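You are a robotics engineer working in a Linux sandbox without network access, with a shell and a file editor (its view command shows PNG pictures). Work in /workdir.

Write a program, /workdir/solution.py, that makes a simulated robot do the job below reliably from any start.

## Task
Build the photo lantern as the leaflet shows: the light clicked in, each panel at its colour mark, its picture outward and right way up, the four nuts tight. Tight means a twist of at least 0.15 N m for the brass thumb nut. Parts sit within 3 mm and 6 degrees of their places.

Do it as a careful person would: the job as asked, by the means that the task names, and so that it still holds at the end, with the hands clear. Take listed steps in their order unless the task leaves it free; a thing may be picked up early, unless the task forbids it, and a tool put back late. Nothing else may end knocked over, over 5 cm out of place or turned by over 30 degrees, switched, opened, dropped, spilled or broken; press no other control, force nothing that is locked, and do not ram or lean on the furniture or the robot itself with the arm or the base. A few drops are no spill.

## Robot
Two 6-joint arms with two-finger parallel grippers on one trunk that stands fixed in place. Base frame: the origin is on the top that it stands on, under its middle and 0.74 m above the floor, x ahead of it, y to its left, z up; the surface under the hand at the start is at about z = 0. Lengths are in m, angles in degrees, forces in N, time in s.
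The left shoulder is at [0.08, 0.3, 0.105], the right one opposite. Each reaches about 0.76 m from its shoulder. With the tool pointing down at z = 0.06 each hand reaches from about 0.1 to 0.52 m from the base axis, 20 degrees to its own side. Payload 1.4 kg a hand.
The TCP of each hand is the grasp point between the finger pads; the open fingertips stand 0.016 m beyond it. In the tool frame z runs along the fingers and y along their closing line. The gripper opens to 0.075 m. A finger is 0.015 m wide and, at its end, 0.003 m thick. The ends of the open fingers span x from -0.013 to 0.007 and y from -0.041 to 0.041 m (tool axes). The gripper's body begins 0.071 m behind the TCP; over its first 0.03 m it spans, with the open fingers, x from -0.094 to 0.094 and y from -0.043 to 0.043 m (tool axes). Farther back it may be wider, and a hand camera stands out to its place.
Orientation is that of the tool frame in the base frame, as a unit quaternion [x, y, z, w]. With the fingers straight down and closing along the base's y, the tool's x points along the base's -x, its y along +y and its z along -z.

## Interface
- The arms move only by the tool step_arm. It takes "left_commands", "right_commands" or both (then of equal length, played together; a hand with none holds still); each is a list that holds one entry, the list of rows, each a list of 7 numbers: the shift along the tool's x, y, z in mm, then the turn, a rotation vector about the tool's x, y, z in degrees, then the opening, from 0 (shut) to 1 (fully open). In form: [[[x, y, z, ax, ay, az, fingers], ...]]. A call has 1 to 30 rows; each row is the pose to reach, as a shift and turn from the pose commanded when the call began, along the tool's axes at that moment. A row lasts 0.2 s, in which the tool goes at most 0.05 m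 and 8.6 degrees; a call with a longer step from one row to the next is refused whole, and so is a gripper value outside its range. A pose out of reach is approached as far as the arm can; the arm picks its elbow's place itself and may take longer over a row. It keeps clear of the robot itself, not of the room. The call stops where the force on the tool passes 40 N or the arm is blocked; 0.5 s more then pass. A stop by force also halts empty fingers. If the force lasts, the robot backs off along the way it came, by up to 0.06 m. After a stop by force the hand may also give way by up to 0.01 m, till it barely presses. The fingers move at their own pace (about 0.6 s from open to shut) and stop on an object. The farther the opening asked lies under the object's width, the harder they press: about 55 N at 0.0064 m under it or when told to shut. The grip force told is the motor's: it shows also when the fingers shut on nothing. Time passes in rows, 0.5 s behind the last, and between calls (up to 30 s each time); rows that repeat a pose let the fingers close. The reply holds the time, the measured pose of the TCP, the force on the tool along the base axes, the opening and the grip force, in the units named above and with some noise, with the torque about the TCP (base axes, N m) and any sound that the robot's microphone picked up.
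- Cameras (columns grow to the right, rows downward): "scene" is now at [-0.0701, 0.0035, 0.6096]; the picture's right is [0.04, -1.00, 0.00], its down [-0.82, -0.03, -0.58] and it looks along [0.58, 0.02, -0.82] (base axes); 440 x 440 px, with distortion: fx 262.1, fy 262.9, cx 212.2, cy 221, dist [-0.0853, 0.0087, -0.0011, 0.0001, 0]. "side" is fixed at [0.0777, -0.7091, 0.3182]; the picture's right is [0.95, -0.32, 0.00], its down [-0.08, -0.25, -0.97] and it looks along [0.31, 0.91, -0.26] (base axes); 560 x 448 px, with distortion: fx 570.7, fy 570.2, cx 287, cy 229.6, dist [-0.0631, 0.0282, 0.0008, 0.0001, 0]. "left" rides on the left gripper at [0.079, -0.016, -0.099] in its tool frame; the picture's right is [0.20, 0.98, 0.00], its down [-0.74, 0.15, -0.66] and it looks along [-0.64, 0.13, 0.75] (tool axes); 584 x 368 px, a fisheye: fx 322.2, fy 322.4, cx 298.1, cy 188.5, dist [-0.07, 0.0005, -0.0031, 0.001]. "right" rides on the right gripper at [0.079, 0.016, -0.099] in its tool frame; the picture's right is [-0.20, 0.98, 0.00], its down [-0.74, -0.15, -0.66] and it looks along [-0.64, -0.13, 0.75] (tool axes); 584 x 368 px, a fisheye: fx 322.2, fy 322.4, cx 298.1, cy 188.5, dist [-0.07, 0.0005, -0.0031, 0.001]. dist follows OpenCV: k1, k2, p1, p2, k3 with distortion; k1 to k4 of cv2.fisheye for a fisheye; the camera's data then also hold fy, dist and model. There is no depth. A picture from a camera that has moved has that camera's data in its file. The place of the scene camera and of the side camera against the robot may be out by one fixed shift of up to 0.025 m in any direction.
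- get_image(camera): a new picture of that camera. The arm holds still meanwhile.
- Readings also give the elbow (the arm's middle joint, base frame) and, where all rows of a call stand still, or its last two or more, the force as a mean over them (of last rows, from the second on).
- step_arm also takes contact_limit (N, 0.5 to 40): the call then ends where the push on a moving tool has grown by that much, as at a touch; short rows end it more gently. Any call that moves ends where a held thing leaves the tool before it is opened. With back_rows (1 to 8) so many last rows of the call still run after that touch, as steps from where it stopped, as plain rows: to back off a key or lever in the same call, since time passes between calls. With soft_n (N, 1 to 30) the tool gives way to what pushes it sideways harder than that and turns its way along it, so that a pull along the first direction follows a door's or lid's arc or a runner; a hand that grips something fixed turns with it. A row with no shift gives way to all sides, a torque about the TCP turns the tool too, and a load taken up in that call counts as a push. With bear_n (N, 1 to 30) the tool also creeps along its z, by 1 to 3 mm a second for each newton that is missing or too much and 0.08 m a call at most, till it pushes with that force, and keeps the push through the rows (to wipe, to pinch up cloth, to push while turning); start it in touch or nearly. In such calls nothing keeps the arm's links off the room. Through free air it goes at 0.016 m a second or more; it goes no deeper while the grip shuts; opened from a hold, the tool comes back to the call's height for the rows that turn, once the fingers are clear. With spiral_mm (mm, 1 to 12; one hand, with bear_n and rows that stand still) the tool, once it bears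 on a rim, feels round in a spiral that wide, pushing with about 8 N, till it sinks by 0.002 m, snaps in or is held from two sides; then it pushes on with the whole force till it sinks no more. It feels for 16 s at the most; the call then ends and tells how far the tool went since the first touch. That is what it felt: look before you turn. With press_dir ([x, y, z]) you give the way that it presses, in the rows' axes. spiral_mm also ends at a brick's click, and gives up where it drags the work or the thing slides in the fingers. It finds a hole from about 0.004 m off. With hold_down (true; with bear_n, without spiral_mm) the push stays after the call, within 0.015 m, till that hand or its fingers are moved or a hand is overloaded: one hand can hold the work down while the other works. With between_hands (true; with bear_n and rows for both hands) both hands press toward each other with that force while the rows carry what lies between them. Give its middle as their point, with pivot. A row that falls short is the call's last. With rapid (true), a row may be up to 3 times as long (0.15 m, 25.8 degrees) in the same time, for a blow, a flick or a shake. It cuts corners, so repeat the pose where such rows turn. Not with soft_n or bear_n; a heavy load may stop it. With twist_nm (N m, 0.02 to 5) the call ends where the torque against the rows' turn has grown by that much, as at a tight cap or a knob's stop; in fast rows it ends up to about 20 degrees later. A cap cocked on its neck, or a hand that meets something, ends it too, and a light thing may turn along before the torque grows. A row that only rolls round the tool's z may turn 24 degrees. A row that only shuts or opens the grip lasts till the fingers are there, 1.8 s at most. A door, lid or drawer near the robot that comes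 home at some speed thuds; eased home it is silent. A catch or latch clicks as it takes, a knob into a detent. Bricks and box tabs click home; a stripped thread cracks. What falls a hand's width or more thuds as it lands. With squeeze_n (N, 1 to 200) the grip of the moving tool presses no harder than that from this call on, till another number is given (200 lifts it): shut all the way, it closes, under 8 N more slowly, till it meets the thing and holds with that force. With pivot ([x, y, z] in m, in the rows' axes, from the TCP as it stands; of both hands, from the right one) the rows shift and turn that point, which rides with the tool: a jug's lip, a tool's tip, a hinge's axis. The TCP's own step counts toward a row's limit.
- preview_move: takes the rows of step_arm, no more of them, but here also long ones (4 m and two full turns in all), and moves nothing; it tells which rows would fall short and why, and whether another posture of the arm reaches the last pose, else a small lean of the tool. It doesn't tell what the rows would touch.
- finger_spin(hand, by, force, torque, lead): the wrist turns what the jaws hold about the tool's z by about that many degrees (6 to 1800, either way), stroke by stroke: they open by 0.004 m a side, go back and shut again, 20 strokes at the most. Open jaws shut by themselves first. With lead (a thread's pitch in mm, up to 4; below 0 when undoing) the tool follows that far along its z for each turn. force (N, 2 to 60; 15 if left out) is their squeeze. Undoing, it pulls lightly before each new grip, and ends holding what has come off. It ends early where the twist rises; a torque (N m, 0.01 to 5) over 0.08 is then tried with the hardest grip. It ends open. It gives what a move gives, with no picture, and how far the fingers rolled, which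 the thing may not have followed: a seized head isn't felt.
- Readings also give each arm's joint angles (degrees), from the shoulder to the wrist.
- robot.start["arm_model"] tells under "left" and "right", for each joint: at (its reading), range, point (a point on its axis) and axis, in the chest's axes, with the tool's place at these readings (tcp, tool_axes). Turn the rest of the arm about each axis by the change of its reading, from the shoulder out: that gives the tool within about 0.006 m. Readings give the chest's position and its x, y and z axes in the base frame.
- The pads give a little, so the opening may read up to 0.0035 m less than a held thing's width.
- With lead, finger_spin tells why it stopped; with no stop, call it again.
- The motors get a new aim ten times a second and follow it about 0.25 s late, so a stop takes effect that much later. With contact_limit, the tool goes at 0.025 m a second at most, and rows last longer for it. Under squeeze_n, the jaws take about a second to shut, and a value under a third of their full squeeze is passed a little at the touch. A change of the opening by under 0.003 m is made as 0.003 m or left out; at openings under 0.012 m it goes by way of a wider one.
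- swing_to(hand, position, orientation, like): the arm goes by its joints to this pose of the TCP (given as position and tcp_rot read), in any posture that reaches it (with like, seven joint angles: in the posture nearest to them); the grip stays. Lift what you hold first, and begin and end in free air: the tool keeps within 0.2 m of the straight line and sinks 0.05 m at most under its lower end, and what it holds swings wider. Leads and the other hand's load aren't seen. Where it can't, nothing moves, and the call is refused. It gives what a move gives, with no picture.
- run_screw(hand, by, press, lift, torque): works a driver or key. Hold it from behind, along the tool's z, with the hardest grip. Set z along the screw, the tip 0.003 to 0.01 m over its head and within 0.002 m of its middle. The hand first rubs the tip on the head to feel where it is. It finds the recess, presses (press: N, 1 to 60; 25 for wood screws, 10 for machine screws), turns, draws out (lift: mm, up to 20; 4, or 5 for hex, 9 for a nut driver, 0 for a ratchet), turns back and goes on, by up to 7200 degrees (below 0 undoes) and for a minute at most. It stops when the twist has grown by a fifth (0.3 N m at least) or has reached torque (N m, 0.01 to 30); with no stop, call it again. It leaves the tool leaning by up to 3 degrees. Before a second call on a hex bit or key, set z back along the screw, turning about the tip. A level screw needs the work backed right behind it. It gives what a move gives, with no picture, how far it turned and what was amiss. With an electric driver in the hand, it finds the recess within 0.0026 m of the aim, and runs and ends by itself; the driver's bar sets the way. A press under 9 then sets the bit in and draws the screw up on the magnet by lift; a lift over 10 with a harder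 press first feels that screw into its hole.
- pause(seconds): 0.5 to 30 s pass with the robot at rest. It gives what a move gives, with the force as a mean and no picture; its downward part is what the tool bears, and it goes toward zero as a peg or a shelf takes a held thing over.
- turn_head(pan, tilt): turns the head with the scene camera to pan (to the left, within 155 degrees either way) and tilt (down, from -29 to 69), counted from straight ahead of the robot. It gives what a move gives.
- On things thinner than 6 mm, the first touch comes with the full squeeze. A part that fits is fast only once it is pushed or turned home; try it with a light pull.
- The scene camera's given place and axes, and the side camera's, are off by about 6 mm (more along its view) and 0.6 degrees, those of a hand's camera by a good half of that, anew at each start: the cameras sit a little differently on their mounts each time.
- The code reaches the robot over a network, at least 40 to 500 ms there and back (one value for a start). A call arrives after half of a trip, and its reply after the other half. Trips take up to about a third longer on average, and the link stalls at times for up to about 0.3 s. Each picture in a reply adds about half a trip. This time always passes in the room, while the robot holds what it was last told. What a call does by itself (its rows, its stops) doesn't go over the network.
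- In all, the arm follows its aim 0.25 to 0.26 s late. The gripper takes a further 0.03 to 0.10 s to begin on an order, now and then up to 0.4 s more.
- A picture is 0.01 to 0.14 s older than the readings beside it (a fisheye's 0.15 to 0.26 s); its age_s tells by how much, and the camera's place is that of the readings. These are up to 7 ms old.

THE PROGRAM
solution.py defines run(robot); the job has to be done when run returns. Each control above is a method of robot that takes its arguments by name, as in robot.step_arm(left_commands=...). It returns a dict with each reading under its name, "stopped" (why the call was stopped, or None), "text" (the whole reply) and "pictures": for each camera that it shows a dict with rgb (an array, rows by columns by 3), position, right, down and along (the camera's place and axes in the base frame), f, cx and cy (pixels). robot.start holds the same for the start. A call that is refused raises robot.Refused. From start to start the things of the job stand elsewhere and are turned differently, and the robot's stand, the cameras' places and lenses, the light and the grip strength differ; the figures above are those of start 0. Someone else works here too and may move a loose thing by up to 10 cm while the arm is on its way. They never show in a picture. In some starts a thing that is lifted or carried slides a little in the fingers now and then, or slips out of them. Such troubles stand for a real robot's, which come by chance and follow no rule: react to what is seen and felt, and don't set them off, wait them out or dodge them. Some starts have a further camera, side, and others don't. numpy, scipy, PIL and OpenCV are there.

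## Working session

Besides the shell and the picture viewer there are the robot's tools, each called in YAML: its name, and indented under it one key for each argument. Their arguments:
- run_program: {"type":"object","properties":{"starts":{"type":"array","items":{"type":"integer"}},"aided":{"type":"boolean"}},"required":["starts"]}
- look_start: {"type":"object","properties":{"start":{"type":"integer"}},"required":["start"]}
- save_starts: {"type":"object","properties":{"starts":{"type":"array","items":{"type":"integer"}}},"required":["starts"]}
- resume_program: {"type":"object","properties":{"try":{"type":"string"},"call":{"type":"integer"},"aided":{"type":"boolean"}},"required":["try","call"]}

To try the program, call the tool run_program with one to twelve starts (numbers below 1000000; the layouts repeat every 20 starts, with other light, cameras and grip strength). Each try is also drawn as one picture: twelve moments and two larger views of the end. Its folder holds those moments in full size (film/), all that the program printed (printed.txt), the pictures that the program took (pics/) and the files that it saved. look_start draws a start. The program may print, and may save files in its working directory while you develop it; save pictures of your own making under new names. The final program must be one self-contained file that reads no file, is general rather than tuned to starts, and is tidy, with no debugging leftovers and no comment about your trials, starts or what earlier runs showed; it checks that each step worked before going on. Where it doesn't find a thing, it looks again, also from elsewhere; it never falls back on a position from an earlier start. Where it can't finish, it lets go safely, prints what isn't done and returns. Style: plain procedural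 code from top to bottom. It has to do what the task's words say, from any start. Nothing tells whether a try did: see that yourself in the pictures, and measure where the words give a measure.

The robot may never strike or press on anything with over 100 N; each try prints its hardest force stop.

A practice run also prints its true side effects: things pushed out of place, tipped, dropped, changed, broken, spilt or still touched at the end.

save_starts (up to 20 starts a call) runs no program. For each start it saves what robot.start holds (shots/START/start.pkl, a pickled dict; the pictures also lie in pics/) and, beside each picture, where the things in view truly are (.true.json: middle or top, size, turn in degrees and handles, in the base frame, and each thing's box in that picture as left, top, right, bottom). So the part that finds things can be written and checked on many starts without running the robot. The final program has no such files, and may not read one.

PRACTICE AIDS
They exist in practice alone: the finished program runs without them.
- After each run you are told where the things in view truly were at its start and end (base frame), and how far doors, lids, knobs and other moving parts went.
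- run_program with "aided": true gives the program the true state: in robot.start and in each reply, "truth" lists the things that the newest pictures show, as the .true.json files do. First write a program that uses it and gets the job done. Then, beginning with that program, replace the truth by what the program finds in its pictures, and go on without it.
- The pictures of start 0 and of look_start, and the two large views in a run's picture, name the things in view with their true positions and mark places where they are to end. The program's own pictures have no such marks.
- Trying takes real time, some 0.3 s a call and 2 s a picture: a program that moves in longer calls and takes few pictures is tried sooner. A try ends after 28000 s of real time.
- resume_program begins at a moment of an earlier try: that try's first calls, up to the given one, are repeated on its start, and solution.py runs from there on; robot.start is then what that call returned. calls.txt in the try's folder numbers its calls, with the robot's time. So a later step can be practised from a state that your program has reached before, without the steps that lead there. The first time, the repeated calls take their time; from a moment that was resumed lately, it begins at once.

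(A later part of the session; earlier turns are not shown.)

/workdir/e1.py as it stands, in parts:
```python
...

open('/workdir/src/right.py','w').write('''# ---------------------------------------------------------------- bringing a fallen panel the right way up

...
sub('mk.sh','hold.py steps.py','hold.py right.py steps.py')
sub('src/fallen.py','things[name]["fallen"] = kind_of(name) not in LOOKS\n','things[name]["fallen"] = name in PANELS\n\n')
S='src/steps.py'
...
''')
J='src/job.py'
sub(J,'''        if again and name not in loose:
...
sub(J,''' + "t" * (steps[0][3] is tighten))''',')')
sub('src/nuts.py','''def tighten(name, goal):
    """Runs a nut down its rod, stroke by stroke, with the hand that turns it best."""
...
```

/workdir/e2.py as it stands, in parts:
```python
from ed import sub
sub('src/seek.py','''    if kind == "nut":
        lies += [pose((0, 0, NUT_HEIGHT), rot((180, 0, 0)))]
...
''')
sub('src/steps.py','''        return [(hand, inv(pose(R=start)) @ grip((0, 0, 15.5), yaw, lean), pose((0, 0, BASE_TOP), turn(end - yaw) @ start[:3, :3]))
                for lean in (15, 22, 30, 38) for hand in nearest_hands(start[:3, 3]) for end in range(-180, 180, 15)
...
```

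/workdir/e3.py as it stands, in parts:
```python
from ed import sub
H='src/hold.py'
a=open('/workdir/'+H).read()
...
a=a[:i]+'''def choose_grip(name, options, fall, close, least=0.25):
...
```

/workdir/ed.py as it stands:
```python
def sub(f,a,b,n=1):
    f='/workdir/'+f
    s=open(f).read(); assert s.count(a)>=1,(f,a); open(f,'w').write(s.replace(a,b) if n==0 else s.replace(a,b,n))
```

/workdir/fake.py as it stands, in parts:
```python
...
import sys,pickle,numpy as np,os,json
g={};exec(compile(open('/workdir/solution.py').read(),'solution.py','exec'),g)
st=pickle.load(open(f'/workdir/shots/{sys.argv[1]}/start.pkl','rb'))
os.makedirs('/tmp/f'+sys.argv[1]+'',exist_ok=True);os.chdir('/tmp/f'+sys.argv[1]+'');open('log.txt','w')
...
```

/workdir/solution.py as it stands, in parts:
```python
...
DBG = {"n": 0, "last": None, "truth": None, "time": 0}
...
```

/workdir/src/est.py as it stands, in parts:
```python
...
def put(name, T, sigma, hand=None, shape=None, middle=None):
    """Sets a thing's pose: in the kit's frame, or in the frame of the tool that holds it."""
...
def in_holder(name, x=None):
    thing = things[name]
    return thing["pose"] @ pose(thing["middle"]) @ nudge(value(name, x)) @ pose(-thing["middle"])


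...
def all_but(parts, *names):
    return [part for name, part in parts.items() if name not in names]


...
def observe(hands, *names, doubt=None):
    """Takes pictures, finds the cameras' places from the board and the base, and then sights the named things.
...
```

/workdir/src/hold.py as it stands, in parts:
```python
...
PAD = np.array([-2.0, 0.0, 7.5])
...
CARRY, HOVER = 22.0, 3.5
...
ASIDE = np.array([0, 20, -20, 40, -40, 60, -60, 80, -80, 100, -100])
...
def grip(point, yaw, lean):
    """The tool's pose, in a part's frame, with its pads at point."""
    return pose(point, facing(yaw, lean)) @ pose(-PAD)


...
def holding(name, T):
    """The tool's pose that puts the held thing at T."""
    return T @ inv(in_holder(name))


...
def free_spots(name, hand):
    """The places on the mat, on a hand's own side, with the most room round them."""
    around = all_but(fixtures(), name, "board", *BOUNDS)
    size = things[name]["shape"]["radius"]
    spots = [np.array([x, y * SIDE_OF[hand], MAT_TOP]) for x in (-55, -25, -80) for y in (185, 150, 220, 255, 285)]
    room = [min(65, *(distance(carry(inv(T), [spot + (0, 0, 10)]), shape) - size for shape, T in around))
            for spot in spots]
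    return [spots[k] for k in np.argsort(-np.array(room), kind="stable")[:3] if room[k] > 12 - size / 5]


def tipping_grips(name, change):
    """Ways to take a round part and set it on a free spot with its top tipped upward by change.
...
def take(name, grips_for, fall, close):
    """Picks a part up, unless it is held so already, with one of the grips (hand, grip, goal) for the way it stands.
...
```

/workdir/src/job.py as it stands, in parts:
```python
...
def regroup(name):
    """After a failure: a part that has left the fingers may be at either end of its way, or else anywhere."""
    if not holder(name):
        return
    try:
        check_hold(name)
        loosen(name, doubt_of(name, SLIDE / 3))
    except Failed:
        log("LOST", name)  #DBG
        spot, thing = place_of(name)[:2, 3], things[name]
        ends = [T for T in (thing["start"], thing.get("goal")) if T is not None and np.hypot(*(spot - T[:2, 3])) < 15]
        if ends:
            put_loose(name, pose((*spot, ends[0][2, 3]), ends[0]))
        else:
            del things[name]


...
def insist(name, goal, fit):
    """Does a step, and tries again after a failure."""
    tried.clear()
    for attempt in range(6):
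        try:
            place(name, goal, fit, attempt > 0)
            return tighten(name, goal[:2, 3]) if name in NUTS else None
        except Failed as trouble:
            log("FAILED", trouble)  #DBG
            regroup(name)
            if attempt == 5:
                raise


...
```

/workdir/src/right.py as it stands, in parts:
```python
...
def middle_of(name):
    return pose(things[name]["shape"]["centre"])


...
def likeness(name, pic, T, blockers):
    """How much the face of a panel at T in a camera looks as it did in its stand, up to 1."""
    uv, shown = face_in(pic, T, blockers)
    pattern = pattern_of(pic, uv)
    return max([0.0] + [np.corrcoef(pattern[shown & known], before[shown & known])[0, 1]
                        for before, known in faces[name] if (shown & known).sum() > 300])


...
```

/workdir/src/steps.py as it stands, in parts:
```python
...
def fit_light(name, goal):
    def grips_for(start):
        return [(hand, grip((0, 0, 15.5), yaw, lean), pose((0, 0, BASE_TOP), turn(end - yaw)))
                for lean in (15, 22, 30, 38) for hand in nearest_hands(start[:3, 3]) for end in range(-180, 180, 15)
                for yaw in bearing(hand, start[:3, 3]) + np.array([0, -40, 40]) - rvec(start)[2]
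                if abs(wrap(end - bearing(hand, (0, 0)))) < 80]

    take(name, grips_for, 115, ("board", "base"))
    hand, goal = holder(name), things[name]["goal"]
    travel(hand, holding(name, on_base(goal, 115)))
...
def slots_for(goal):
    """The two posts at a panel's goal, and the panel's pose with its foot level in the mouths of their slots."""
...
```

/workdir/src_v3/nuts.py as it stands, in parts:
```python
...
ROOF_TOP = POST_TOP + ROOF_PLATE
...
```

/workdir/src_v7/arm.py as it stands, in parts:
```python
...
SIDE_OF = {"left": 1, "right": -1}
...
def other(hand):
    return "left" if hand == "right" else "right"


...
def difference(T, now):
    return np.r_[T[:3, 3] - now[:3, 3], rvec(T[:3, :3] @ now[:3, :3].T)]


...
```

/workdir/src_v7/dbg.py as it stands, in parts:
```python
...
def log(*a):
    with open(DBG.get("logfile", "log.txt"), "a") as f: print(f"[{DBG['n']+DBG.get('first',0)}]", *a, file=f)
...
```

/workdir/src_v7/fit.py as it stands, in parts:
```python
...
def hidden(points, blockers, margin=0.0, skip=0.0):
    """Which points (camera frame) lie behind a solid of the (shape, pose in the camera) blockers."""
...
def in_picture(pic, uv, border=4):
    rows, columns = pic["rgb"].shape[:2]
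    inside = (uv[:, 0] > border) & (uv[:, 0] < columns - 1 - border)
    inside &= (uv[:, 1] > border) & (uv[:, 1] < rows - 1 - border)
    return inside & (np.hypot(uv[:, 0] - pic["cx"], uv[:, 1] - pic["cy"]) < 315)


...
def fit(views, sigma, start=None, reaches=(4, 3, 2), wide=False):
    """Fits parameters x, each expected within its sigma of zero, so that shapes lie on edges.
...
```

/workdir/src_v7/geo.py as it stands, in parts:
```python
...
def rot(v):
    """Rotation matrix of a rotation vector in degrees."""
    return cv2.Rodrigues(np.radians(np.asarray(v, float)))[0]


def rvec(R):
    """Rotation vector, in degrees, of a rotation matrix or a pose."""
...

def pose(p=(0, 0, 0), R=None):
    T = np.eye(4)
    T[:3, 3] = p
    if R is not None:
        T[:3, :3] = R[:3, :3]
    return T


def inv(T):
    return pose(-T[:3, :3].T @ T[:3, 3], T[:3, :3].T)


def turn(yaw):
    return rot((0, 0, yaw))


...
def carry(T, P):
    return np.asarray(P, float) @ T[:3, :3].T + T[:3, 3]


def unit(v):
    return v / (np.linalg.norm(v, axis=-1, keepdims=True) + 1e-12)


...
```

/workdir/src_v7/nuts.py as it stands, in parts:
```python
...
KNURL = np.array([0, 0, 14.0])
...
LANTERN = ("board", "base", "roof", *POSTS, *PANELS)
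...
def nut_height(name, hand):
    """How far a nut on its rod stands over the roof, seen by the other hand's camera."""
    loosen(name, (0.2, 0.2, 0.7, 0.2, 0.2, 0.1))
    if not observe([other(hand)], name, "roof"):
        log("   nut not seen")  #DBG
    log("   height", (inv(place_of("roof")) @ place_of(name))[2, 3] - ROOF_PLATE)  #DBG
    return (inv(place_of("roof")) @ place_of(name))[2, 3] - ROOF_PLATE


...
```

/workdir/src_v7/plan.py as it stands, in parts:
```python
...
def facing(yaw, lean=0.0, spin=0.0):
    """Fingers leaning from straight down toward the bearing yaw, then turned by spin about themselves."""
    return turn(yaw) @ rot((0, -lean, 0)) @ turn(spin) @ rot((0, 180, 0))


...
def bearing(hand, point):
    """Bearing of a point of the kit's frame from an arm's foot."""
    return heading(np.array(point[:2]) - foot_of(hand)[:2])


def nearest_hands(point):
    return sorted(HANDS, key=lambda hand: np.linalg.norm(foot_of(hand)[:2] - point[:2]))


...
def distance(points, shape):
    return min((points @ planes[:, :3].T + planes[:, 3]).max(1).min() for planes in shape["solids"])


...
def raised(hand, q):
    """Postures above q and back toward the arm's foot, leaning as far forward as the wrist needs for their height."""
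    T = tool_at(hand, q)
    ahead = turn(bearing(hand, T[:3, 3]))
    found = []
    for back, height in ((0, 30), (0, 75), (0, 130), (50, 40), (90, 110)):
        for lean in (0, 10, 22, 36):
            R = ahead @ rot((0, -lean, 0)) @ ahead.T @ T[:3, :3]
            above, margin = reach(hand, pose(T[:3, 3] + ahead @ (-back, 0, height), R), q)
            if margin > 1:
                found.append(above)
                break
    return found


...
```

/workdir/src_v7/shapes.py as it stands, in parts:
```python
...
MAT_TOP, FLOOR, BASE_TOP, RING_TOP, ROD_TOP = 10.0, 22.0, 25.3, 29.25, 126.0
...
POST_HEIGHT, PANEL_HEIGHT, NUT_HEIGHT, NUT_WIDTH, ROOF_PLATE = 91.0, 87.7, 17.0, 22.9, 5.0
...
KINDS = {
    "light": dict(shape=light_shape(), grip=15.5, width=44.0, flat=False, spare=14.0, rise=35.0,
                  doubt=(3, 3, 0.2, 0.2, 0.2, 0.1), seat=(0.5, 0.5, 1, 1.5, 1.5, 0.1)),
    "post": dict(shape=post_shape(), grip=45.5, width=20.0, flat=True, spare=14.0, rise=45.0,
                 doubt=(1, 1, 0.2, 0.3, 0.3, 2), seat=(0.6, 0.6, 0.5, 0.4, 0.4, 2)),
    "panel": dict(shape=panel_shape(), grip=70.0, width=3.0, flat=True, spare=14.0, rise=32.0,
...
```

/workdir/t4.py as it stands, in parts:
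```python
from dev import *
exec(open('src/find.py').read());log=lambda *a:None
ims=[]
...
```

```bash
cd /workdir && python3 - <<'EOF'
from ed import sub
sub('src/geo.py','''def pose(p=''','''def swing(a, b):
    """The least rotation that takes the direction a to b."""
    axis = np.cross(a, b)
    return rot(unit(axis) * np.degrees(np.arctan2(np.linalg.norm(axis), np.dot(a, b))))


def pose(p=''')
EOF
cat > build.py <<'EOF'
"""build.py: the clean solution.py, with a check for dead names and long lines"""
import re,ast,builtins,collections
text='\n\n\n'.join(''.join(l for l in open(f'/workdir/src/{n}.py') if '#DBG' not in l).strip('\n') for n in 'head geo fit shapes arm est plan find seek fallen hold right steps nuts job'.split())+'\n'
open('/workdir/solution.py','w').write(text)
tree=ast.parse(text)
used=collections.Counter(n.id for n in ast.walk(tree) if isinstance(n,ast.Name) and isinstance(n.ctx,ast.Load))
top=[n.name for n in tree.body if isinstance(n,(ast.FunctionDef,ast.ClassDef))]+[x.id for n in tree.body if isinstance(n,ast.Assign) for t in n.targets for x in ast.walk(t) if isinstance(x,ast.Name)]
top+=[(a.asname or a.name) for n in tree.body if isinstance(n,(ast.Import,ast.ImportFrom)) for a in n.names]
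print('unused',[n for n in top if not used[n]],'twice',[n for n,c in collections.Counter(top).items() if c>1])
for f in tree.body:
    if isinstance(f,ast.FunctionDef):
        st={n.id for n in ast.walk(f) if isinstance(n,ast.Name) and isinstance(n.ctx,ast.Store)}|{n.arg for n in ast.walk(f) if isinstance(n,ast.arg)}|{n.name for n in ast.walk(f) if isinstance(n,(ast.FunctionDef,ast.ExceptHandler)) and n is not f}
        ld={n.id for n in ast.walk(f) if isinstance(n,ast.Name) and isinstance(n.ctx,ast.Load)}
        bad=ld-st-set(top)-set(dir(builtins)); idle=st-ld-{'_',None}
        if bad or idle: print(f.name,'undefined',bad or '','idle',idle or '')
print(len(text.split('\n')),'lines; long:',[i+1 for i,l in enumerate(text.split('\n')) if len(l)>120])
EOF
python3 build.py; cat src/head.py; awk 'length>120{print FILENAME": "FNR": "$0}' solution.py | cut -c1-220
```

```text
import re
from contextlib import suppress
from functools import cache
from itertools import product

import numpy as np
import cv2
from scipy.optimize import linear_sum_assignment
from scipy.spatial import ConvexHull
from scipy.spatial.transform import Rotation
solution.py: 1461:         put(name, pose((*stand, MAT_TOP), turn(180)), (1.2, 2, 0.2, 0.2, 2, 1), None, KINDS["panel"]["shape"], (0, 0, 10))
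solution.py: 1673:     return uv[None], in_picture(pic, uv) & ~hidden(points, blockers, margin=2, skip=3) & (inv(T)[0, 3] > 0.3 * np.linalg.norm(T[:3, 3]))
solution.py: 1778:     """The likeliest poses of a part that lies on some rays of the first view and within its gate, by all views' edges."""
solution.py: 1799:     for blur, shift, spin, keep in ((3, 5, 7, 120), (3, 4, 7, 80), (2, 3, 5, 60), (1.5, 2, 4, 40), (1, 1.5, 3, 30), (1, 3, 0, 12)):
solution.py: 1944:             at_start[key] = score, 0.6 ** sum(hand == used and np.abs(difference(stops[0], T)).max() < 14 for used, T in tried)
solution.py: 2243:         options = [option for short in (6, 14) if tilt > 25 for option in tipping_grips(name, tilt - 90 * (tilt > 135) - short)]
solution.py: 2290:     """Grips so deep over these edges of a panel (0 is its top, 2 its foot), with the fingers tipped out of its plane."""
solution.py: 2292:             @ pose((0, along, (PANEL_HEIGHT / 2, 38.4)[k % 2] - depth), facing(yaw, lean) @ rot((tip, 0, 0))) @ pose(-PAD)
solution.py: 2340:         scores = np.maximum(scores, [likeness(name, pic, parts[name][1] @ flip, all_but(parts, name)) for flip in flips])
solution.py: 2355:         comfort = np.minimum((poses @ G)[:, :3, 2] @ ahead[taker], poses[:, :3, :3] @ in_holder(name)[2, :3] @ ahead[giver])
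solution.py: 2507:     spots = [np.array([x, y * SIDE_OF[hand], MAT_TOP]) for y in (125, 165, 205, 245, 285, 95) for x in (-30, -65, 0, 60)]
solution.py: 2564:         return slots_for(goal)[1] @ pose(corner + (0, -near * inward, height), rot((-near * tilt, 0, 0))) @ pose(-corner)
solution.py: 2678:     take(name, lambda start: [(hand, grip(KNURL, yaw, lean), pose((*rod, ROOF_TOP), turn(bearing(hand, rod) + end - yaw)))Traceback (most recent call last):
  File "/workdir/build.py", line 5, in <module>
    tree=ast.parse(text)
    return compile(source, filename, mode, flags,
                   _feature_version=feature_version, optimize=optimize)
  File "<unknown>", line 2702
    return (inv(place_of("roof")) @ place_of(name))[2, 3] - ROOF_PLATE
    ^^^^^^
IndentationError: expected an indented block after 'if' statement on line 2701
```

```bash
cd /workdir && cat src/arm.py
```

```text
# ---------------------------------------------------------------- the arms

HANDS = ("left", "right")
SIDE_OF = {"left": 1, "right": -1}
JOINTS = [0, 1, 3, 4, 5, 6]
# For each joint: its play and its lag from friction (degrees), the give of its link (degrees per N m)
# and the stiffness of its drive (N m per degree).
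BACKLASH = np.array([0.13, 0.02, 0.01, 0.01, 0.06, 0.02])
FRICTION = np.array([0.2, 0.3, 0.2, 0.22, 0.22, 0.22])
FLEX = np.array([0, 0.06, 0.14, 0.1, 0.54, 0.49])
STIFFNESS = np.array([1.3, 1.3, 1.3, 0.14, 0.14, 0.14])
OPEN = 75.0

arms = {}
link = {}


class Failed(Exception):
    """A step that could not be done."""


def other(hand):
    return "left" if hand == "right" else "right"


def read_pose(reply, hand):
    return pose(np.array(reply[hand + "_position"]) * 1000, Rotation.from_quat(reply[hand + "_tcp_rot"]).as_matrix())


def set_up_arms(robot):
    link["robot"] = robot
    link["snapped"] = False
    start = robot.start
    for hand in HANDS:
        model = start["arm_model"][hand]
        home = pose(read_pose(start, hand)[:3, 3], Rotation.from_matrix(np.array(model["tool_axes"]).T).as_matrix())
        at = np.array(model["at"])[JOINTS]
        arms[hand] = {
            "at": at, "home": home, "limits": np.array(model["range"])[JOINTS],
            "points": (np.array(model["point"])[JOINTS] - model["tcp"]) * 1000 + home[:3, 3],
            "axes": unit(np.array(model["axis"])[JOINTS]),
            "mount": inv(home) @ stated_pose(start["pictures"][hand]), "seen_from": home,
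            "q": at.copy(), "aim": at.copy(), "goal": at.copy(), "slack": at.copy(), "sag": np.zeros(6),
            "jaws": OPEN, "gap": start[hand + "_opening"] * 1000}


def chain(hand, q):
    """The tool's pose in the robot's frame at joint angles q, with the joints' points and axes."""
    arm = arms[hand]
    R, shift, points, axes = np.eye(3), np.zeros(3), [], []
    for point, axis, spin in zip(arm["points"], arm["axes"], arm["axes"] * np.radians(q - arm["at"])[:, None]):
        points.append(R @ point + shift)
        axes.append(R @ axis)
        R = R @ cv2.Rodrigues(spin)[0]
        shift = points[-1] - R @ point
    return pose(shift, R) @ arm["home"], np.array(points), np.array(axes)


def jacobian(hand, q, tip=(0, 0, 0)):
    """Shift of a point of the tool (mm) and its turn (degrees) for each degree of each joint."""
    T, points, axes = chain(hand, q)
    return np.vstack([np.radians(np.cross(axes, carry(T, tip) - points)).T, axes.T])


def difference(T, now):
    return np.r_[T[:3, 3] - now[:3, 3], rvec(T[:3, :3] @ now[:3, :3].T)]


def solve(hand, forward, T, q):
    """Joint angles near q at which forward(q) is T, and their margin to the joints' ends."""
    q = np.array(q, float)
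    weight = np.array([1, 1, 1, 3, 3, 3])
    for _ in range(25):
        miss = difference(T, forward(q)) * weight
        if np.abs(miss).max() < 0.01:
            limits = arms[hand]["limits"]
            return q, np.minimum(q - limits[:, 0], limits[:, 1] - q).min()
        J = jacobian(hand, q) * weight[:, None]
        step = np.linalg.solve(J.T @ J + 1e-3 * np.eye(6), J.T @ miss)
        q += step * min(1, 25 / np.abs(step).max())
    return q, -180.0


def note_joints(hand, q):
    """Takes in joint readings; behind each, the link stays put until its play is used up."""
    arms[hand]["q"] = q
    arms[hand]["slack"] = np.clip(arms[hand]["slack"], q - BACKLASH, q + BACKLASH)


def note_reply(reply):
    """Blends the rounded readings of the tool's pose and of the joints."""
    weight = np.array([14, 14, 14, 28, 28, 28])
    for hand in HANDS:
        q = np.array(reply[hand + "_joint angles"])[JOINTS]
        J = jacobian(hand, q) * weight[:, None]
        miss = difference(read_pose(reply, hand), chain(hand, q)[0]) * weight
        note_joints(hand, q + np.linalg.solve(J.T @ J + 25 ** 2 * np.eye(6), J.T @ miss))
        arms[hand]["gap"] = reply[hand + "_opening"] * 1000
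        arms[hand]["force"] = np.array(reply[hand + "_contact_force"])
        arms[hand]["torque"] = np.array(reply[hand + "_ft_torque"])
    sounds = " ".join(line for line in reply["text"].splitlines() if line.startswith("heard"))
    link["snapped"] |= "snap" in sounds or "click" in sounds
    return reply


def take_up_aim(hand):
    """After a stop the commanded pose is unknown, so it is set anew to where the arm is."""
    arm = arms[hand]
    arm["aim"], arm["goal"] = arm["q"].copy(), arm["q"].copy()
    T = chain(hand, arm["aim"])[0]
    try:
        note_reply(link["robot"].swing_to(hand=hand, position=(T[:3, 3] / 1000).tolist(),
                                          orientation=Rotation.from_matrix(T[:3, :3]).as_quat().tolist(),
                                          like=np.insert(arm["aim"], 2, 0).tolist()))
    except link["robot"].Refused:
        arm["aim"] = arm["q"] + arm["sag"]
    log("   took up aim", arm["aim"] - arm["q"])  #DBG


def play(hand, aims, jaws=None, **options):
    """Sends joint aims as rows, with one opening (mm) or one for each row."""
    arm = arms[hand]
    jaws = np.broadcast_to(arm["jaws"] if jaws is None else jaws, len(aims))
    while len(aims):
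        back = inv(chain(hand, arm["aim"])[0])
        moves = np.array([six(back @ chain(hand, q)[0]) for q in aims[:30]])
        turns = np.r_[np.linalg.norm(np.diff(moves[:, 3:], axis=0), axis=1), np.inf]
        n = 1 + np.argmax(turns > (25 if options.get("rapid") else 8.5))
        part, aims, gaps, jaws = aims[:n], aims[n:], jaws[:n], jaws[n:]
        rows = np.c_[moves[:n], np.clip(gaps / OPEN, 0, 1)].tolist()
        try:
            reply = link["robot"].step_arm(**{hand + "_commands": [rows]}, **options)
        except link["robot"].Refused as reason:
            arm["goal"] = arm["aim"] - arm["sag"]
            raise Failed("a move of the %s arm was refused: %s" % (hand, reason))
        held_back = arm["aim"] - arm["q"]
        held_back -= np.clip(held_back, -3 * FRICTION, 3 * FRICTION)
        for q in part[:-1]:
            note_joints(hand, np.clip(arm["q"], q - held_back - FRICTION, q - held_back + FRICTION))
        note_reply(reply)
        arm["aim"], arm["jaws"] = np.array(part[-1]), gaps[-1]
        log_reply(hand, reply)  #DBG
        if reply["stopped"] or "out of reach" in reply["text"]:
            take_up_aim(hand)
            raise Failed("the %s arm was stopped: %s" % (hand, reply["stopped"] or "out of reach"))


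def in_rows(hand, start, aims, shift=40.0, spin=7.5):
    """The aims, with others put between them wherever a step is too long for one row."""
    rows, before = [], chain(hand, start)[0]
    for q in aims:
        after = chain(hand, q)[0]
        step = difference(after, before)
        n = int(max(np.linalg.norm(step[:3]) / shift, np.linalg.norm(step[3:]) / spin)) + 1
        rows += list(np.linspace(start, q, n + 1)[1:])
        start, before = q, after
    return rows


def lead_along(hand, path):
    """Aims that take the joints along a path, leading each by its play and by what friction and load hold it back."""
    arm = arms[hand]
    last = arm["goal"]
    lead = np.clip(arm["aim"] - last - arm["sag"], -FRICTION, FRICTION)
    trail = first_trail = arm["slack"] - arm["q"]
    aims = []
    for q in path:
        lead = np.clip(lead + 2 * (q - last), -FRICTION, FRICTION)
        trail = np.clip(trail - 2 * (q - last), -BACKLASH, BACKLASH)
        arm["goal"], last = q + first_trail - trail, q
        aims.append(np.clip(arm["goal"] + lead + arm["sag"], arm["limits"][:, 0] + 0.3, arm["limits"][:, 1] - 0.3))
    return aims


def follow(hand, path, jaws=None):
    play(hand, in_rows(hand, arms[hand]["aim"], lead_along(hand, path + path[-1:])), jaws)


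def learn_sag(hand, gain=0.6):
    """After a move through free air: what the joints still lack is put down to the load."""
    arm = arms[hand]
    arm["sag"] += gain * np.clip(arm["goal"] - arm["q"], -1, 1)


def falls_short(hand, aims, gap):
    """Asks the robot which of these joint aims, 30 at most, it wouldn't reach, as its own body is in the way."""
    back = inv(chain(hand, arms[hand]["aim"])[0])
    rows = np.array([[*six(back @ chain(hand, q)[0]), np.clip(gap / OPEN, 0, 1)] for q in aims])
    try:
        text = link["robot"].preview_move(**{hand + "_commands": [rows.tolist()]})["text"]
    except link["robot"].Refused:
        return []
    if "would meet" in text: log("   preview", text[:150])  #DBG
    return [int(row) - 1 for row in re.findall(r"\d+", text.split("(")[0]) if "would meet" in text]


def set_jaws(hand, gap, **options):
    play(hand, [arms[hand]["aim"]] * 3, gap, **options)
```

```bash
cd /workdir && python3 - <<'EOF'
from ed import sub
sub('src/nuts.py','''    if not observe([other(hand)], name, "roof"):
        log("   nut not seen")  #DBG
''','''    observe([other(hand)], name, "roof")
''')
sub('src/find.py','''        put(name, pose((*stand, MAT_TOP), turn(180)), (1.2, 2, 0.2, 0.2, 2, 1), None, KINDS["panel"]["shape"], (0, 0, 10))
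''','''        put(name, pose((*stand, MAT_TOP), turn(180)), (1.2, 2, 0.2, 0.2, 2, 1), None, KINDS["panel"]["shape"],
            (0, 0, 10))
''')
sub('src/seek.py','''    return uv[None], in_picture(pic, uv) & ~hidden(points, blockers, margin=2, skip=3) & (inv(T)[0, 3] > 0.3 * np.linalg.norm(T[:3, 3]))
''','''    faced = inv(T)[0, 3] > 0.3 * np.linalg.norm(T[:3, 3])
    return uv[None], in_picture(pic, uv) & ~hidden(points, blockers, margin=2, skip=3) & faced
''')
sub('src/fallen.py','''    """The likeliest poses of a part that lies on some rays of the first view and within its gate, by all views' edges."""''','''    """The poses that fit all views' edges best, for a part on some rays of the first view and within its gate."""''')
sub('src/fallen.py','''    for blur, shift, spin, keep in ((3, 5, 7, 120), (3, 4, 7, 80), (2, 3, 5, 60), (1.5, 2, 4, 40), (1, 1.5, 3, 30), (1, 3, 0, 12)):
''','''    for blur, shift, spin, keep in ((3, 5, 7, 120), (3, 4, 7, 80), (2, 3, 5, 60), (1.5, 2, 4, 40), (1, 1.5, 3, 30),
                                    (1, 3, 0, 12)):
''')
sub('src/hold.py','''            at_start[key] = score, 0.6 ** sum(hand == used and np.abs(difference(stops[0], T)).max() < 14 for used, T in tried)
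''','''            repeats = sum(hand == used and np.abs(difference(stops[0], T)).max() < 14 for used, T in tried)
            at_start[key] = score, 0.6 ** repeats
''')
sub('src/hold.py','''        options = [option for short in (6, 14) if tilt > 25 for option in tipping_grips(name, tilt - 90 * (tilt > 135) - short)]
''','''        changes_of_tilt = [tilt - 90 * (tilt > 135) - short for short in (6, 14) if tilt > 25]
        options = [option for change in changes_of_tilt for option in tipping_grips(name, change)]
''')
sub('src/right.py','''    """Grips so deep over these edges of a panel (0 is its top, 2 its foot), with the fingers tipped out of its plane."""
    return [middle_of(name) @ pose(R=rot((90 * k, 0, 0)))
            @ pose((0, along, (PANEL_HEIGHT / 2, 38.4)[k % 2] - depth), facing(yaw, lean) @ rot((tip, 0, 0))) @ pose(-PAD)
''','''    """Grips so deep over these edges of a panel (0 is its top, 2 its foot), with the fingers tipped off its plane."""
    return [middle_of(name) @ pose(R=rot((90 * k, 0, 0))) @ pose((0, along, (PANEL_HEIGHT / 2, 38.4)[k % 2] - depth))
            @ pose(R=facing(yaw, lean) @ rot((tip, 0, 0))) @ pose(-PAD)
''')
sub('src/right.py','''        scores = np.maximum(scores, [likeness(name, pic, parts[name][1] @ flip, all_but(parts, name)) for flip in flips])
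''','''        T, blockers = parts[name][1], all_but(parts, name)
        scores = np.maximum(scores, [likeness(name, pic, T @ flip, blockers) for flip in flips])
''')
sub('src/right.py','''        comfort = np.minimum((poses @ G)[:, :3, 2] @ ahead[taker], poses[:, :3, :3] @ in_holder(name)[2, :3] @ ahead[giver])
''','''        comfort = np.minimum((poses @ G)[:, :3, 2] @ ahead[taker], holding(name, poses)[:, :3, 2] @ ahead[giver])
''')
sub('src/steps.py','''    spots = [np.array([x, y * SIDE_OF[hand], MAT_TOP]) for y in (125, 165, 205, 245, 285, 95) for x in (-30, -65, 0, 60)]
''','''    spots = [np.array([x, y * SIDE_OF[hand], MAT_TOP])
             for y in (125, 165, 205, 245, 285, 95) for x in (-30, -65, 0, 60)]
''')
sub('src/steps.py','''        return slots_for(goal)[1] @ pose(corner + (0, -near * inward, height), rot((-near * tilt, 0, 0))) @ pose(-corner)
''','''        at_corner = pose(corner + (0, -near * inward, height), rot((-near * tilt, 0, 0)))
        return slots_for(goal)[1] @ at_corner @ pose(-corner)
''')
sub('src/nuts.py','''    take(name, lambda start: [(hand, grip(KNURL, yaw, lean), pose((*rod, ROOF_TOP), turn(bearing(hand, rod) + end - yaw)))
                              for lean in (24, 30, 18, 36, 42, 12) for hand in nearest_hands(start[:3, 3])
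                              for end in (25, 0, 55) for yaw in bearing(hand, start[:3, 3]) + ASIDE - rvec(start)[2]],
         entry + CARRY, (*LANTERN, "room"))
''','''
    def grips_for(start):
        return [(hand, grip(KNURL, yaw, lean), pose((*rod, ROOF_TOP), turn(bearing(hand, rod) + end - yaw)))
                for lean in (24, 30, 18, 36, 42, 12) for hand in nearest_hands(start[:3, 3])
                for end in (25, 0, 55) for yaw in bearing(hand, start[:3, 3]) + ASIDE - rvec(start)[2]]

    take(name, grips_for, entry + CARRY, (*LANTERN, "room"))
''')
sub('src/job.py','''    except Failed as trouble:
        print("Stopped''','''    except Exception as trouble:
        import traceback; log(traceback.format_exc())  #DBG
        print("Stopped''')
sub('src/hold.py','''    spots = [np.array([x, y * SIDE_OF[hand], MAT_TOP]) for x in (-55, -25, -80) for y in (185, 150, 220, 255, 285)]
    room = [min(65, *(distance(carry(inv(T), [spot + (0, 0, 10)]), shape) - size for shape, T in around))
            for spot in spots]
    return [spots[k] for k in np.argsort(-np.array(room), kind="stable")[:3] if room[k] > 12 - size / 5]
''','''    found = []
    for xs, ys in (((-55, -25, -80), (185, 150, 220, 255, 285)), ((10, 115), (120, 290, 60, 0, 205))):
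        spots = [np.array([x, y * SIDE_OF[hand], MAT_TOP]) for x in xs for y in ys]
        room = [min(65, *(distance(carry(inv(T), [spot + (0, 0, 10)]), shape) - size for shape, T in around))
                for spot in spots]
        found += [spots[k] for k in np.argsort(-np.array(room), kind="stable") if room[k] > 12 - size / 5]
    return found[:3]
''')
sub('src/hold.py','''"""The places on the mat, on a hand's own side, with the most room round them."""''','''"""The places on the mat, on a hand's own side and if possible near it, with the most room round them."""''')
EOF
python3 build.py; cat src/find.py | sed -n 1,140p
```

```text
unused ['run', 'BRIGHT'] twice []
sight_fingers undefined  idle {'count'}
insist undefined  idle {'trouble'}
2849 lines; long: []
# ---------------------------------------------------------------- finding the kit

def colour_masks(pic):
    """Where a picture shows each of the four colours of the marks and panels."""
    hue, saturation, light = cv2.split(cv2.cvtColor(pic["rgb"], cv2.COLOR_RGB2HSV).astype(int))
    masks = {"green": (hue > 38) & (hue < 88) & (saturation > 70),
             "blue": (hue > 98) & (hue < 130) & (saturation > 70),
             "red": ((hue < 6) | (hue > 170)) & (saturation > 140),
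             "yellow": (hue > 18) & (hue < 33) & (saturation > 165)}
    return {colour: (mask & (light > 25)).astype(np.float32) for colour, mask in masks.items()}


def mark_score(masks, pixels_of):
    """How well the four colour marks match, where pixels_of gives the pixels of a point of the base."""
    total = 0
    for colour, yaw in SIDES.items():
        mask = cv2.GaussianBlur(masks[colour], (0, 0), 1.2)
        on = sum(sample(mask, pixels_of(turn(yaw) @ (55.4, y, 26))) for y in np.linspace(-18, 18, 5)) / 5
        off = sum(sample(mask, pixels_of(turn(yaw) @ (x, y, 26))) for x in (36, 76) for y in (-10, 10)) / 4
        total = total + np.sqrt(np.maximum(on - off, 0))
    return total


def kit_in_scene(pic):
    """The base's pose in the robot's frame, roughly, from the head's camera; None if it isn't seen."""
    back, masks = inv(stated_pose(pic)), colour_masks(pic)
    grid = np.stack([*np.meshgrid(np.arange(120, 560, 4.0), np.arange(-300, 300, 4.0))], -1)
    grid = np.dstack([grid, 0 * grid[..., 0]])
    best = (1.6, None)
    for yaw in range(-42, 43, 6):
        score = mark_score(masks, lambda p: project(pic, carry(back, grid + turn(yaw) @ p)))
        if score.max() > best[0]:
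            best = (score.max(), pose(grid.reshape(-1, 3)[score.argmax()], turn(yaw)))
    log("kit in scene", best[0], None if best[1] is None else six(best[1]))  #DBG
    return best[1]


def align_scene(pic):
    """The kit's pose in the head's camera, from the edges of the board and the base."""
    T = inv(stated_pose(pic)) @ link["kit in scene"]
    views = [(pic, shape, lambda x: T @ nudge(x), []) for shape in (board_shape(), base_shape())]
    x, _, share, _ = fit(views, (8, 8, 12, 0.8, 0.8, 2), wide=True)
    log("   scene", share, x)  #DBG
    if share > 0.5:
        link["kit in scene"] = link["kit in scene"] @ nudge(x)
    return inv(stated_pose(pic)) @ link["kit in scene"]


def spot_base(pic):
    """Takes in where the colour marks lie in a hand's picture, however far from where they were expected."""
    hand = pic["hand"]
    shifts = np.stack(np.meshgrid(np.arange(-110, 111, 2.0), np.arange(-110, 111, 2.0)), -1)
    T = in_camera(hand, "base")
    score = mark_score(colour_masks(pic), lambda p: project(pic, carry(T, p)) + shifts)
    log("spot", hand, score.max(), shifts.reshape(-1, 2)[score.argmax()])  #DBG
    if score.max() < 1.8:
        return False
    found = project(pic, carry(T, (0, 0, 26))) + shifts.reshape(-1, 2)[score.argmax()]
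    for noise in (20.0, 5.0):
        def pixel(x):
            return project(pic, carry(in_camera(hand, "base", x), (0, 0, 26)))
        H = linearise(pixel, blocks_between(hand, "base"))
        condition(H, H @ belief["P"] @ H.T + noise ** 2 * np.eye(2), found - pixel(belief["x"]), np.zeros((2, 2)))
    return True


def sight_fingers(pic):
    """Learns from the open fingers in its picture how a hand's camera sits on its mount."""
    hand = pic["hand"]
    put("fingers", pose(), (0.5, 0.2, 0.5, 0.1, 0.1, 0.1), hand, open_fingers_shape(arms[hand]["gap"]))
    shape = things["fingers"]["shape"]
    T = in_camera(hand, "fingers")
    H = linearise(lambda x: six(inv(T) @ in_camera(hand, "fingers", x)), [hand + " mount", "fingers"])
    del things["fingers"]
    S = H @ belief["P"] @ H.T
    L = np.linalg.cholesky(S)
    z, cov, share, count = fit([(pic, shape, lambda z: T @ nudge(L @ z), [])], np.ones(6), reaches=(6, 4, 2), wide=True)
    log("   fingers", hand, share, count, L @ z)  #DBG
    if share > 0.75:
        condition(H, S, L @ z, L @ cov @ L.T)
    return share > 0.75


def calibrate(hand):
    """Learns an arm's errors from several views of the base."""
    side = SIDE_OF[hand]
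    ahead = bearing(hand, (0, 0))
    good, mounted = 0, sight_fingers(dict(link["robot"].start["pictures"][hand], hand=hand))
    for yaw, lean, spin, distance in ((0, 20, 0, 300), (10, 30, -45, 290), (-10, 30, 50, 290), (5, 14, 0, 250)):
        T = view_pose(hand, (0, 0, 26), facing(ahead + yaw * side, lean, spin * side), distance, 20)
        T[2, 3] = max(T[2, 3], 185)
        q, margin = reach(hand, T)
        if margin < 1:
            continue
        travel(hand, q)
        pic = look(hand)
        mounted = mounted or sight_fingers(pic)
        if good or spot_base(pic):
            good += bool(sight([pic], "base"))
            sight([pic], "board")
    log("calibrated", hand, good, *[value(hand + k) for k in (" mount", " joints", " foot")], value("kit"))  #DBG
    if good < 2:
        raise Failed("the base wasn't found with the %s hand's camera" % hand)


def find_kit(robot):
    set_up_arms(robot)
    for gaze in (None, (0, 55), (0, 42), (25, 52), (-25, 52)):
        if gaze:
            robot.turn_head(pan=gaze[0], tilt=gaze[1])
        pic = dict((robot.get_image(camera="scene") if gaze else robot.start)["pictures"]["scene"])
        kit = kit_in_scene(pic)
        if kit is not None:
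            break
    else:
        raise Failed("the lantern's base wasn't found")
    link["kit in scene"] = kit
    align_scene(pic)
    set_up_belief(kit)
    put("base", pose(), np.full(6, 0.01), shape=base_shape(), middle=(0, 0, 50))
    put("board", pose(), (0.3, 0.3, 0.1, 0.03, 0.03, 0.1), shape=board_shape())
    put("room", pose(), np.zeros(6), shape=room_shape())
    put("robot", from_robot(), np.zeros(6), shape=robot_shape())
    for name, pin in zip(POSTS, PINS):
        put(name, pose((*pin, MAT_TOP)), (0.8, 0.8, 0.2, 0.4, 0.4, 2), None, KINDS["post"]["shape"], (0, 0, 45))
    for name, stand in zip(PANELS, STANDS):
        put(name, pose((*stand, MAT_TOP), turn(180)), (1.2, 2, 0.2, 0.2, 2, 1), None, KINDS["panel"]["shape"],
            (0, 0, 10))
    for hand in HANDS:
        now = tool(hand)
        glide(hand, pose(now[:3, 3] + (-6, 0, 45), rot((0, -12, 0)) @ now[:3, :3]), 20)
        follow(hand, joint_path(hand, arms[hand]["goal"], rest_joints(hand)))
    for hand in HANDS:
        calibrate(hand)
        rest(hand)
    put("robot", from_robot(), np.zeros(6))
```

```bash
cd /workdir && grep -n "BRIGHT" src/*.py; python3 - <<'EOF'
from ed import sub
sub('src/find.py','z, cov, share, count = fit([(pic','z, cov, share, _ = fit([(pic')
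sub('src/find.py','hand, share, count, L @ z)','hand, share, L @ z)')
sub('src/job.py','''        except Failed as trouble:
            log("FAILED", trouble)  #DBG
            regroup''','''        except Failed:
            import sys; log("FAILED", sys.exc_info()[1])  #DBG
            regroup''')
sub('fake.py',"'exec'),g)\n","'exec'),g);g.setdefault('DBG',{})\n")
EOF
sed -n 1,40p src/fit.py; cat fk.sh
```

```text
src/fit.py:4:ANY, BRIGHT, DARK = (0, 0, 0), (1, 0, 0), (-1, 0, 0)
# ---------------------------------------------------------------- shapes and edge fitting

# Expected change of colour (brightness, red against blue, green) from outside to inside an edge.
ANY, BRIGHT, DARK = (0, 0, 0), (1, 0, 0), (-1, 0, 0)
WARM, COOL = (0.6, 0.8, 0), (-0.6, -0.8, 0)
# An edge may count only where it lies on the far or on the near side of its body.
BOTH, FAR, NEAR = 0, 1, -1
GAMMA = 2.0
TINTS = {"red": (-0.2, 0.4, -0.9), "green": (0, -0.6, 0.8), "blue": (0, -1, 0), "yellow": (0.4, 0.7, 0.6)}


def new_shape():
    """Edge pieces (middle, half length, way inward, tint, side), barrels, domes, convex solids and points on them."""
    return {"edges": np.zeros((0, 13)), "barrels": [], "domes": [], "solids": [], "points": np.zeros((0, 3))}


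def add_line(shape, a, b, inward=(0, 0, 0), tint=ANY, step=5.0, side=BOTH, margin=0.7):
    a, b = np.array(a, float), np.array(b, float)
    along = unit(b - a)
    length = np.linalg.norm(b - a) - 2 * margin
    n = max(1, round(length / step))
    rows = [[*(a + along * (margin + length * (k + 0.5) / n)), *(along * length / n / 2), *inward, *tint, side]
            for k in range(n)]
    shape["edges"] = np.vstack([shape["edges"], rows])


def add_outline(shape, corners, z, tint=ANY, step=5.0, side=BOTH):
    """A level outline whose corners run anticlockwise."""
    for a, b in zip(corners, np.roll(corners, -1, 0)):
        inward = unit(np.array([a[1] - b[1], b[0] - a[0], 0.0]))
        add_line(shape, (*a, z), (*b, z), inward, tint, step, side)


def add_circle(shape, x, y, z, r, tint=ANY, n=20, side=BOTH):
    a = np.arange(n) * 2 * np.pi / n
    out = np.c_[np.cos(a), np.sin(a), 0 * a]
    along = np.c_[-np.sin(a), np.cos(a), 0 * a] * r * min(np.pi / n, 0.15)
    rows = np.c_[(x, y, z) + r * out, along, -out, np.tile((*tint, side), (n, 1))]
    shape["edges"] = np.vstack([shape["edges"], rows])

#!/bin/bash
# fk.sh layouts...: dry runs, two at a time
export OMP_NUM_THREADS=1
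printf '%s\n' "$@" | xargs -P2 -I{} sh -c "(timeout 400 python3 /workdir/fake.py {} 1 | head -2 | tr '\n' ' '; grep -E 'FAILED|grip|sweep|stand' /tmp/f{}/log.txt | sed -E 's/^\[[0-9]+\] //; s/(\.[0-9]{2})[0-9]+/\1/g; s/fingers.*//; s/grip //; s/(sweep \w+) \[ *(\S+) +(\S+) *\] \[ *(\S+).*/\1 \3 \2..\4/; s/ +/ /g' | tr '\n' '|'; echo) > /tmp/o{}.txt 2>&1"
for n in "$@"; do echo "== $n $(cat /tmp/o$n.txt)"; done
```

```bash
cd /workdir && ls && head -12 src/fit.py && cat mk.sh && cat fk.sh && cat build.py && wc -l src/*.py
```

```text
__pycache__
ba1.py
ba2.py
ba3.py
body_pts.pkl
build.py
cal4.pkl
dev.py
ds.sh
dumpat.py
dumps
e1.py
e2.py
e3.py
e4.py
ed.py
env.py
fake.py
fake2.py
fake3.py
fall
fk.sh
gw.pkl
kcal.py
kcal2.py
kcal3.py
kcal4.py
kin.py
lg.py
mk.sh
par.py
pics
replay.py
resume.pkl
runs
shots
sm.sh
solution.py
src
src_v1
src_v2
src_v3
src_v4
src_v5
src_v6
src_v7
start0
sv.py
t1.py
t10.py
t11.py
t12.py
t13.py
t14.py
t15.py
t16.py
t17.py
t18.py
t19.py
t2.py
t20.py
t21.py
t22.py
t23.py
t24.py
t25.py
t26.py
t27.py
t28.py
t29.py
t3.py
t30.py
t31.py
t32.py
t33.py
t34.py
t35.py
t36.py
t4.py
t40.py
t41.py
t42.py
t43.py
t44.py
t45.py
t5.py
t50.py
t51.py
t52.py
t53.py
t54.py
t55.py
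t56.py
t57.py
t58.py
t59.py
t6.py
t60.py
t61.py
t62.py
t63.py
t64.py
t65.py
t66.py
t67.py
t68.py
t69.py
t7.py
t70.py
t71.py
t8.py
t80.py
t81.py
t82.py
t83.py
t84.py
t85.py
t86.py
t87.py
t9.py
tools_dump.py
tools_dump2.py
tr.py
tru.py
view
vis0.py
# ---------------------------------------------------------------- shapes and edge fitting

# Expected change of colour (brightness, red against blue, green) from outside to inside an edge.
ANY, BRIGHT, DARK = (0, 0, 0), (1, 0, 0), (-1, 0, 0)
WARM, COOL = (0.6, 0.8, 0), (-0.6, -0.8, 0)
# An edge may count only where it lies on the far or on the near side of its body.
BOTH, FAR, NEAR = 0, 1, -1
GAMMA = 2.0
TINTS = {"red": (-0.2, 0.4, -0.9), "green": (0, -0.6, 0.8), "blue": (0, -1, 0), "yellow": (0.4, 0.7, 0.6)}


def new_shape():
#!/bin/bash
# mk.sh file... : dev build
cd /workdir/src; cat head.py geo.py fit.py shapes.py arm.py est.py plan.py find.py seek.py fallen.py hold.py right.py steps.py nuts.py $(ls job.py 2>/dev/null) dbg.py > ../solution.py; cd ..; [ -n "$1" ] && cat "$@" >> solution.py
true
#!/bin/bash
# fk.sh layouts...: dry runs, two at a time
export OMP_NUM_THREADS=1
printf '%s\n' "$@" | xargs -P2 -I{} sh -c "(timeout 400 python3 /workdir/fake.py {} 1 | head -2 | tr '\n' ' '; grep -E 'FAILED|grip|sweep|stand' /tmp/f{}/log.txt | sed -E 's/^\[[0-9]+\] //; s/(\.[0-9]{2})[0-9]+/\1/g; s/fingers.*//; s/grip //; s/(sweep \w+) \[ *(\S+) +(\S+) *\] \[ *(\S+).*/\1 \3 \2..\4/; s/ +/ /g' | tr '\n' '|'; echo) > /tmp/o{}.txt 2>&1"
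for n in "$@"; do echo "== $n $(cat /tmp/o$n.txt)"; done
"""build.py: the clean solution.py, with a check for dead names and long lines"""
import re,ast,builtins,collections
text='\n\n\n'.join(''.join(l for l in open(f'/workdir/src/{n}.py') if '#DBG' not in l).strip('\n') for n in 'head geo fit shapes arm est plan find seek fallen hold right steps nuts job'.split())+'\n'
open('/workdir/solution.py','w').write(text)
tree=ast.parse(text)
used=collections.Counter(n.id for n in ast.walk(tree) if isinstance(n,ast.Name) and isinstance(n.ctx,ast.Load))
top=[n.name for n in tree.body if isinstance(n,(ast.FunctionDef,ast.ClassDef))]+[x.id for n in tree.body if isinstance(n,ast.Assign) for t in n.targets for x in ast.walk(t) if isinstance(x,ast.Name)]
top+=[(a.asname or a.name) for n in tree.body if isinstance(n,(ast.Import,ast.ImportFrom)) for a in n.names]
print('unused',[n for n in top if not used[n]],'twice',[n for n,c in collections.Counter(top).items() if c>1])
for f in tree.body:
    if isinstance(f,ast.FunctionDef):
        st={n.id for n in ast.walk(f) if isinstance(n,ast.Name) and isinstance(n.ctx,ast.Store)}|{n.arg for n in ast.walk(f) if isinstance(n,ast.arg)}|{n.name for n in ast.walk(f) if isinstance(n,(ast.FunctionDef,ast.ExceptHandler)) and n is not f}
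        ld={n.id for n in ast.walk(f) if isinstance(n,ast.Name) and isinstance(n.ctx,ast.Load)}
        bad=ld-st-set(top)-set(dir(builtins)); idle=st-ld-{'_',None}
        if bad or idle: print(f.name,'undefined',bad or '','idle',idle or '')
print(len(text.split('\n')),'lines; long:',[i+1 for i,l in enumerate(text.split('\n')) if len(l)>120])
   200 src/arm.py
    49 src/dbg.py
   261 src/est.py
    27 src/exp1.py
    17 src/exp10.py
    25 src/exp11.py
     3 src/exp12.py
    23 src/exp2.py
    13 src/exp20.py
    26 src/exp21.py
    23 src/exp22.py
    40 src/exp3.py
    28 src/exp30.py
    22 src/exp4.py
    10 src/exp40.py
    39 src/exp5.py
    18 src/exp6.py
    22 src/exp7.py
    63 src/exp8.py
    16 src/exp9.py
   170 src/fallen.py
   138 src/find.py
   302 src/fit.py
   106 src/geo.py
    10 src/head.py
   415 src/hold.py
   103 src/job.py
    75 src/motion0.py
   140 src/nuts.py
   268 src/plan.py
   128 src/right.py
   238 src/seek.py
   202 src/shapes.py
   219 src/steps.py
  3439 total
```

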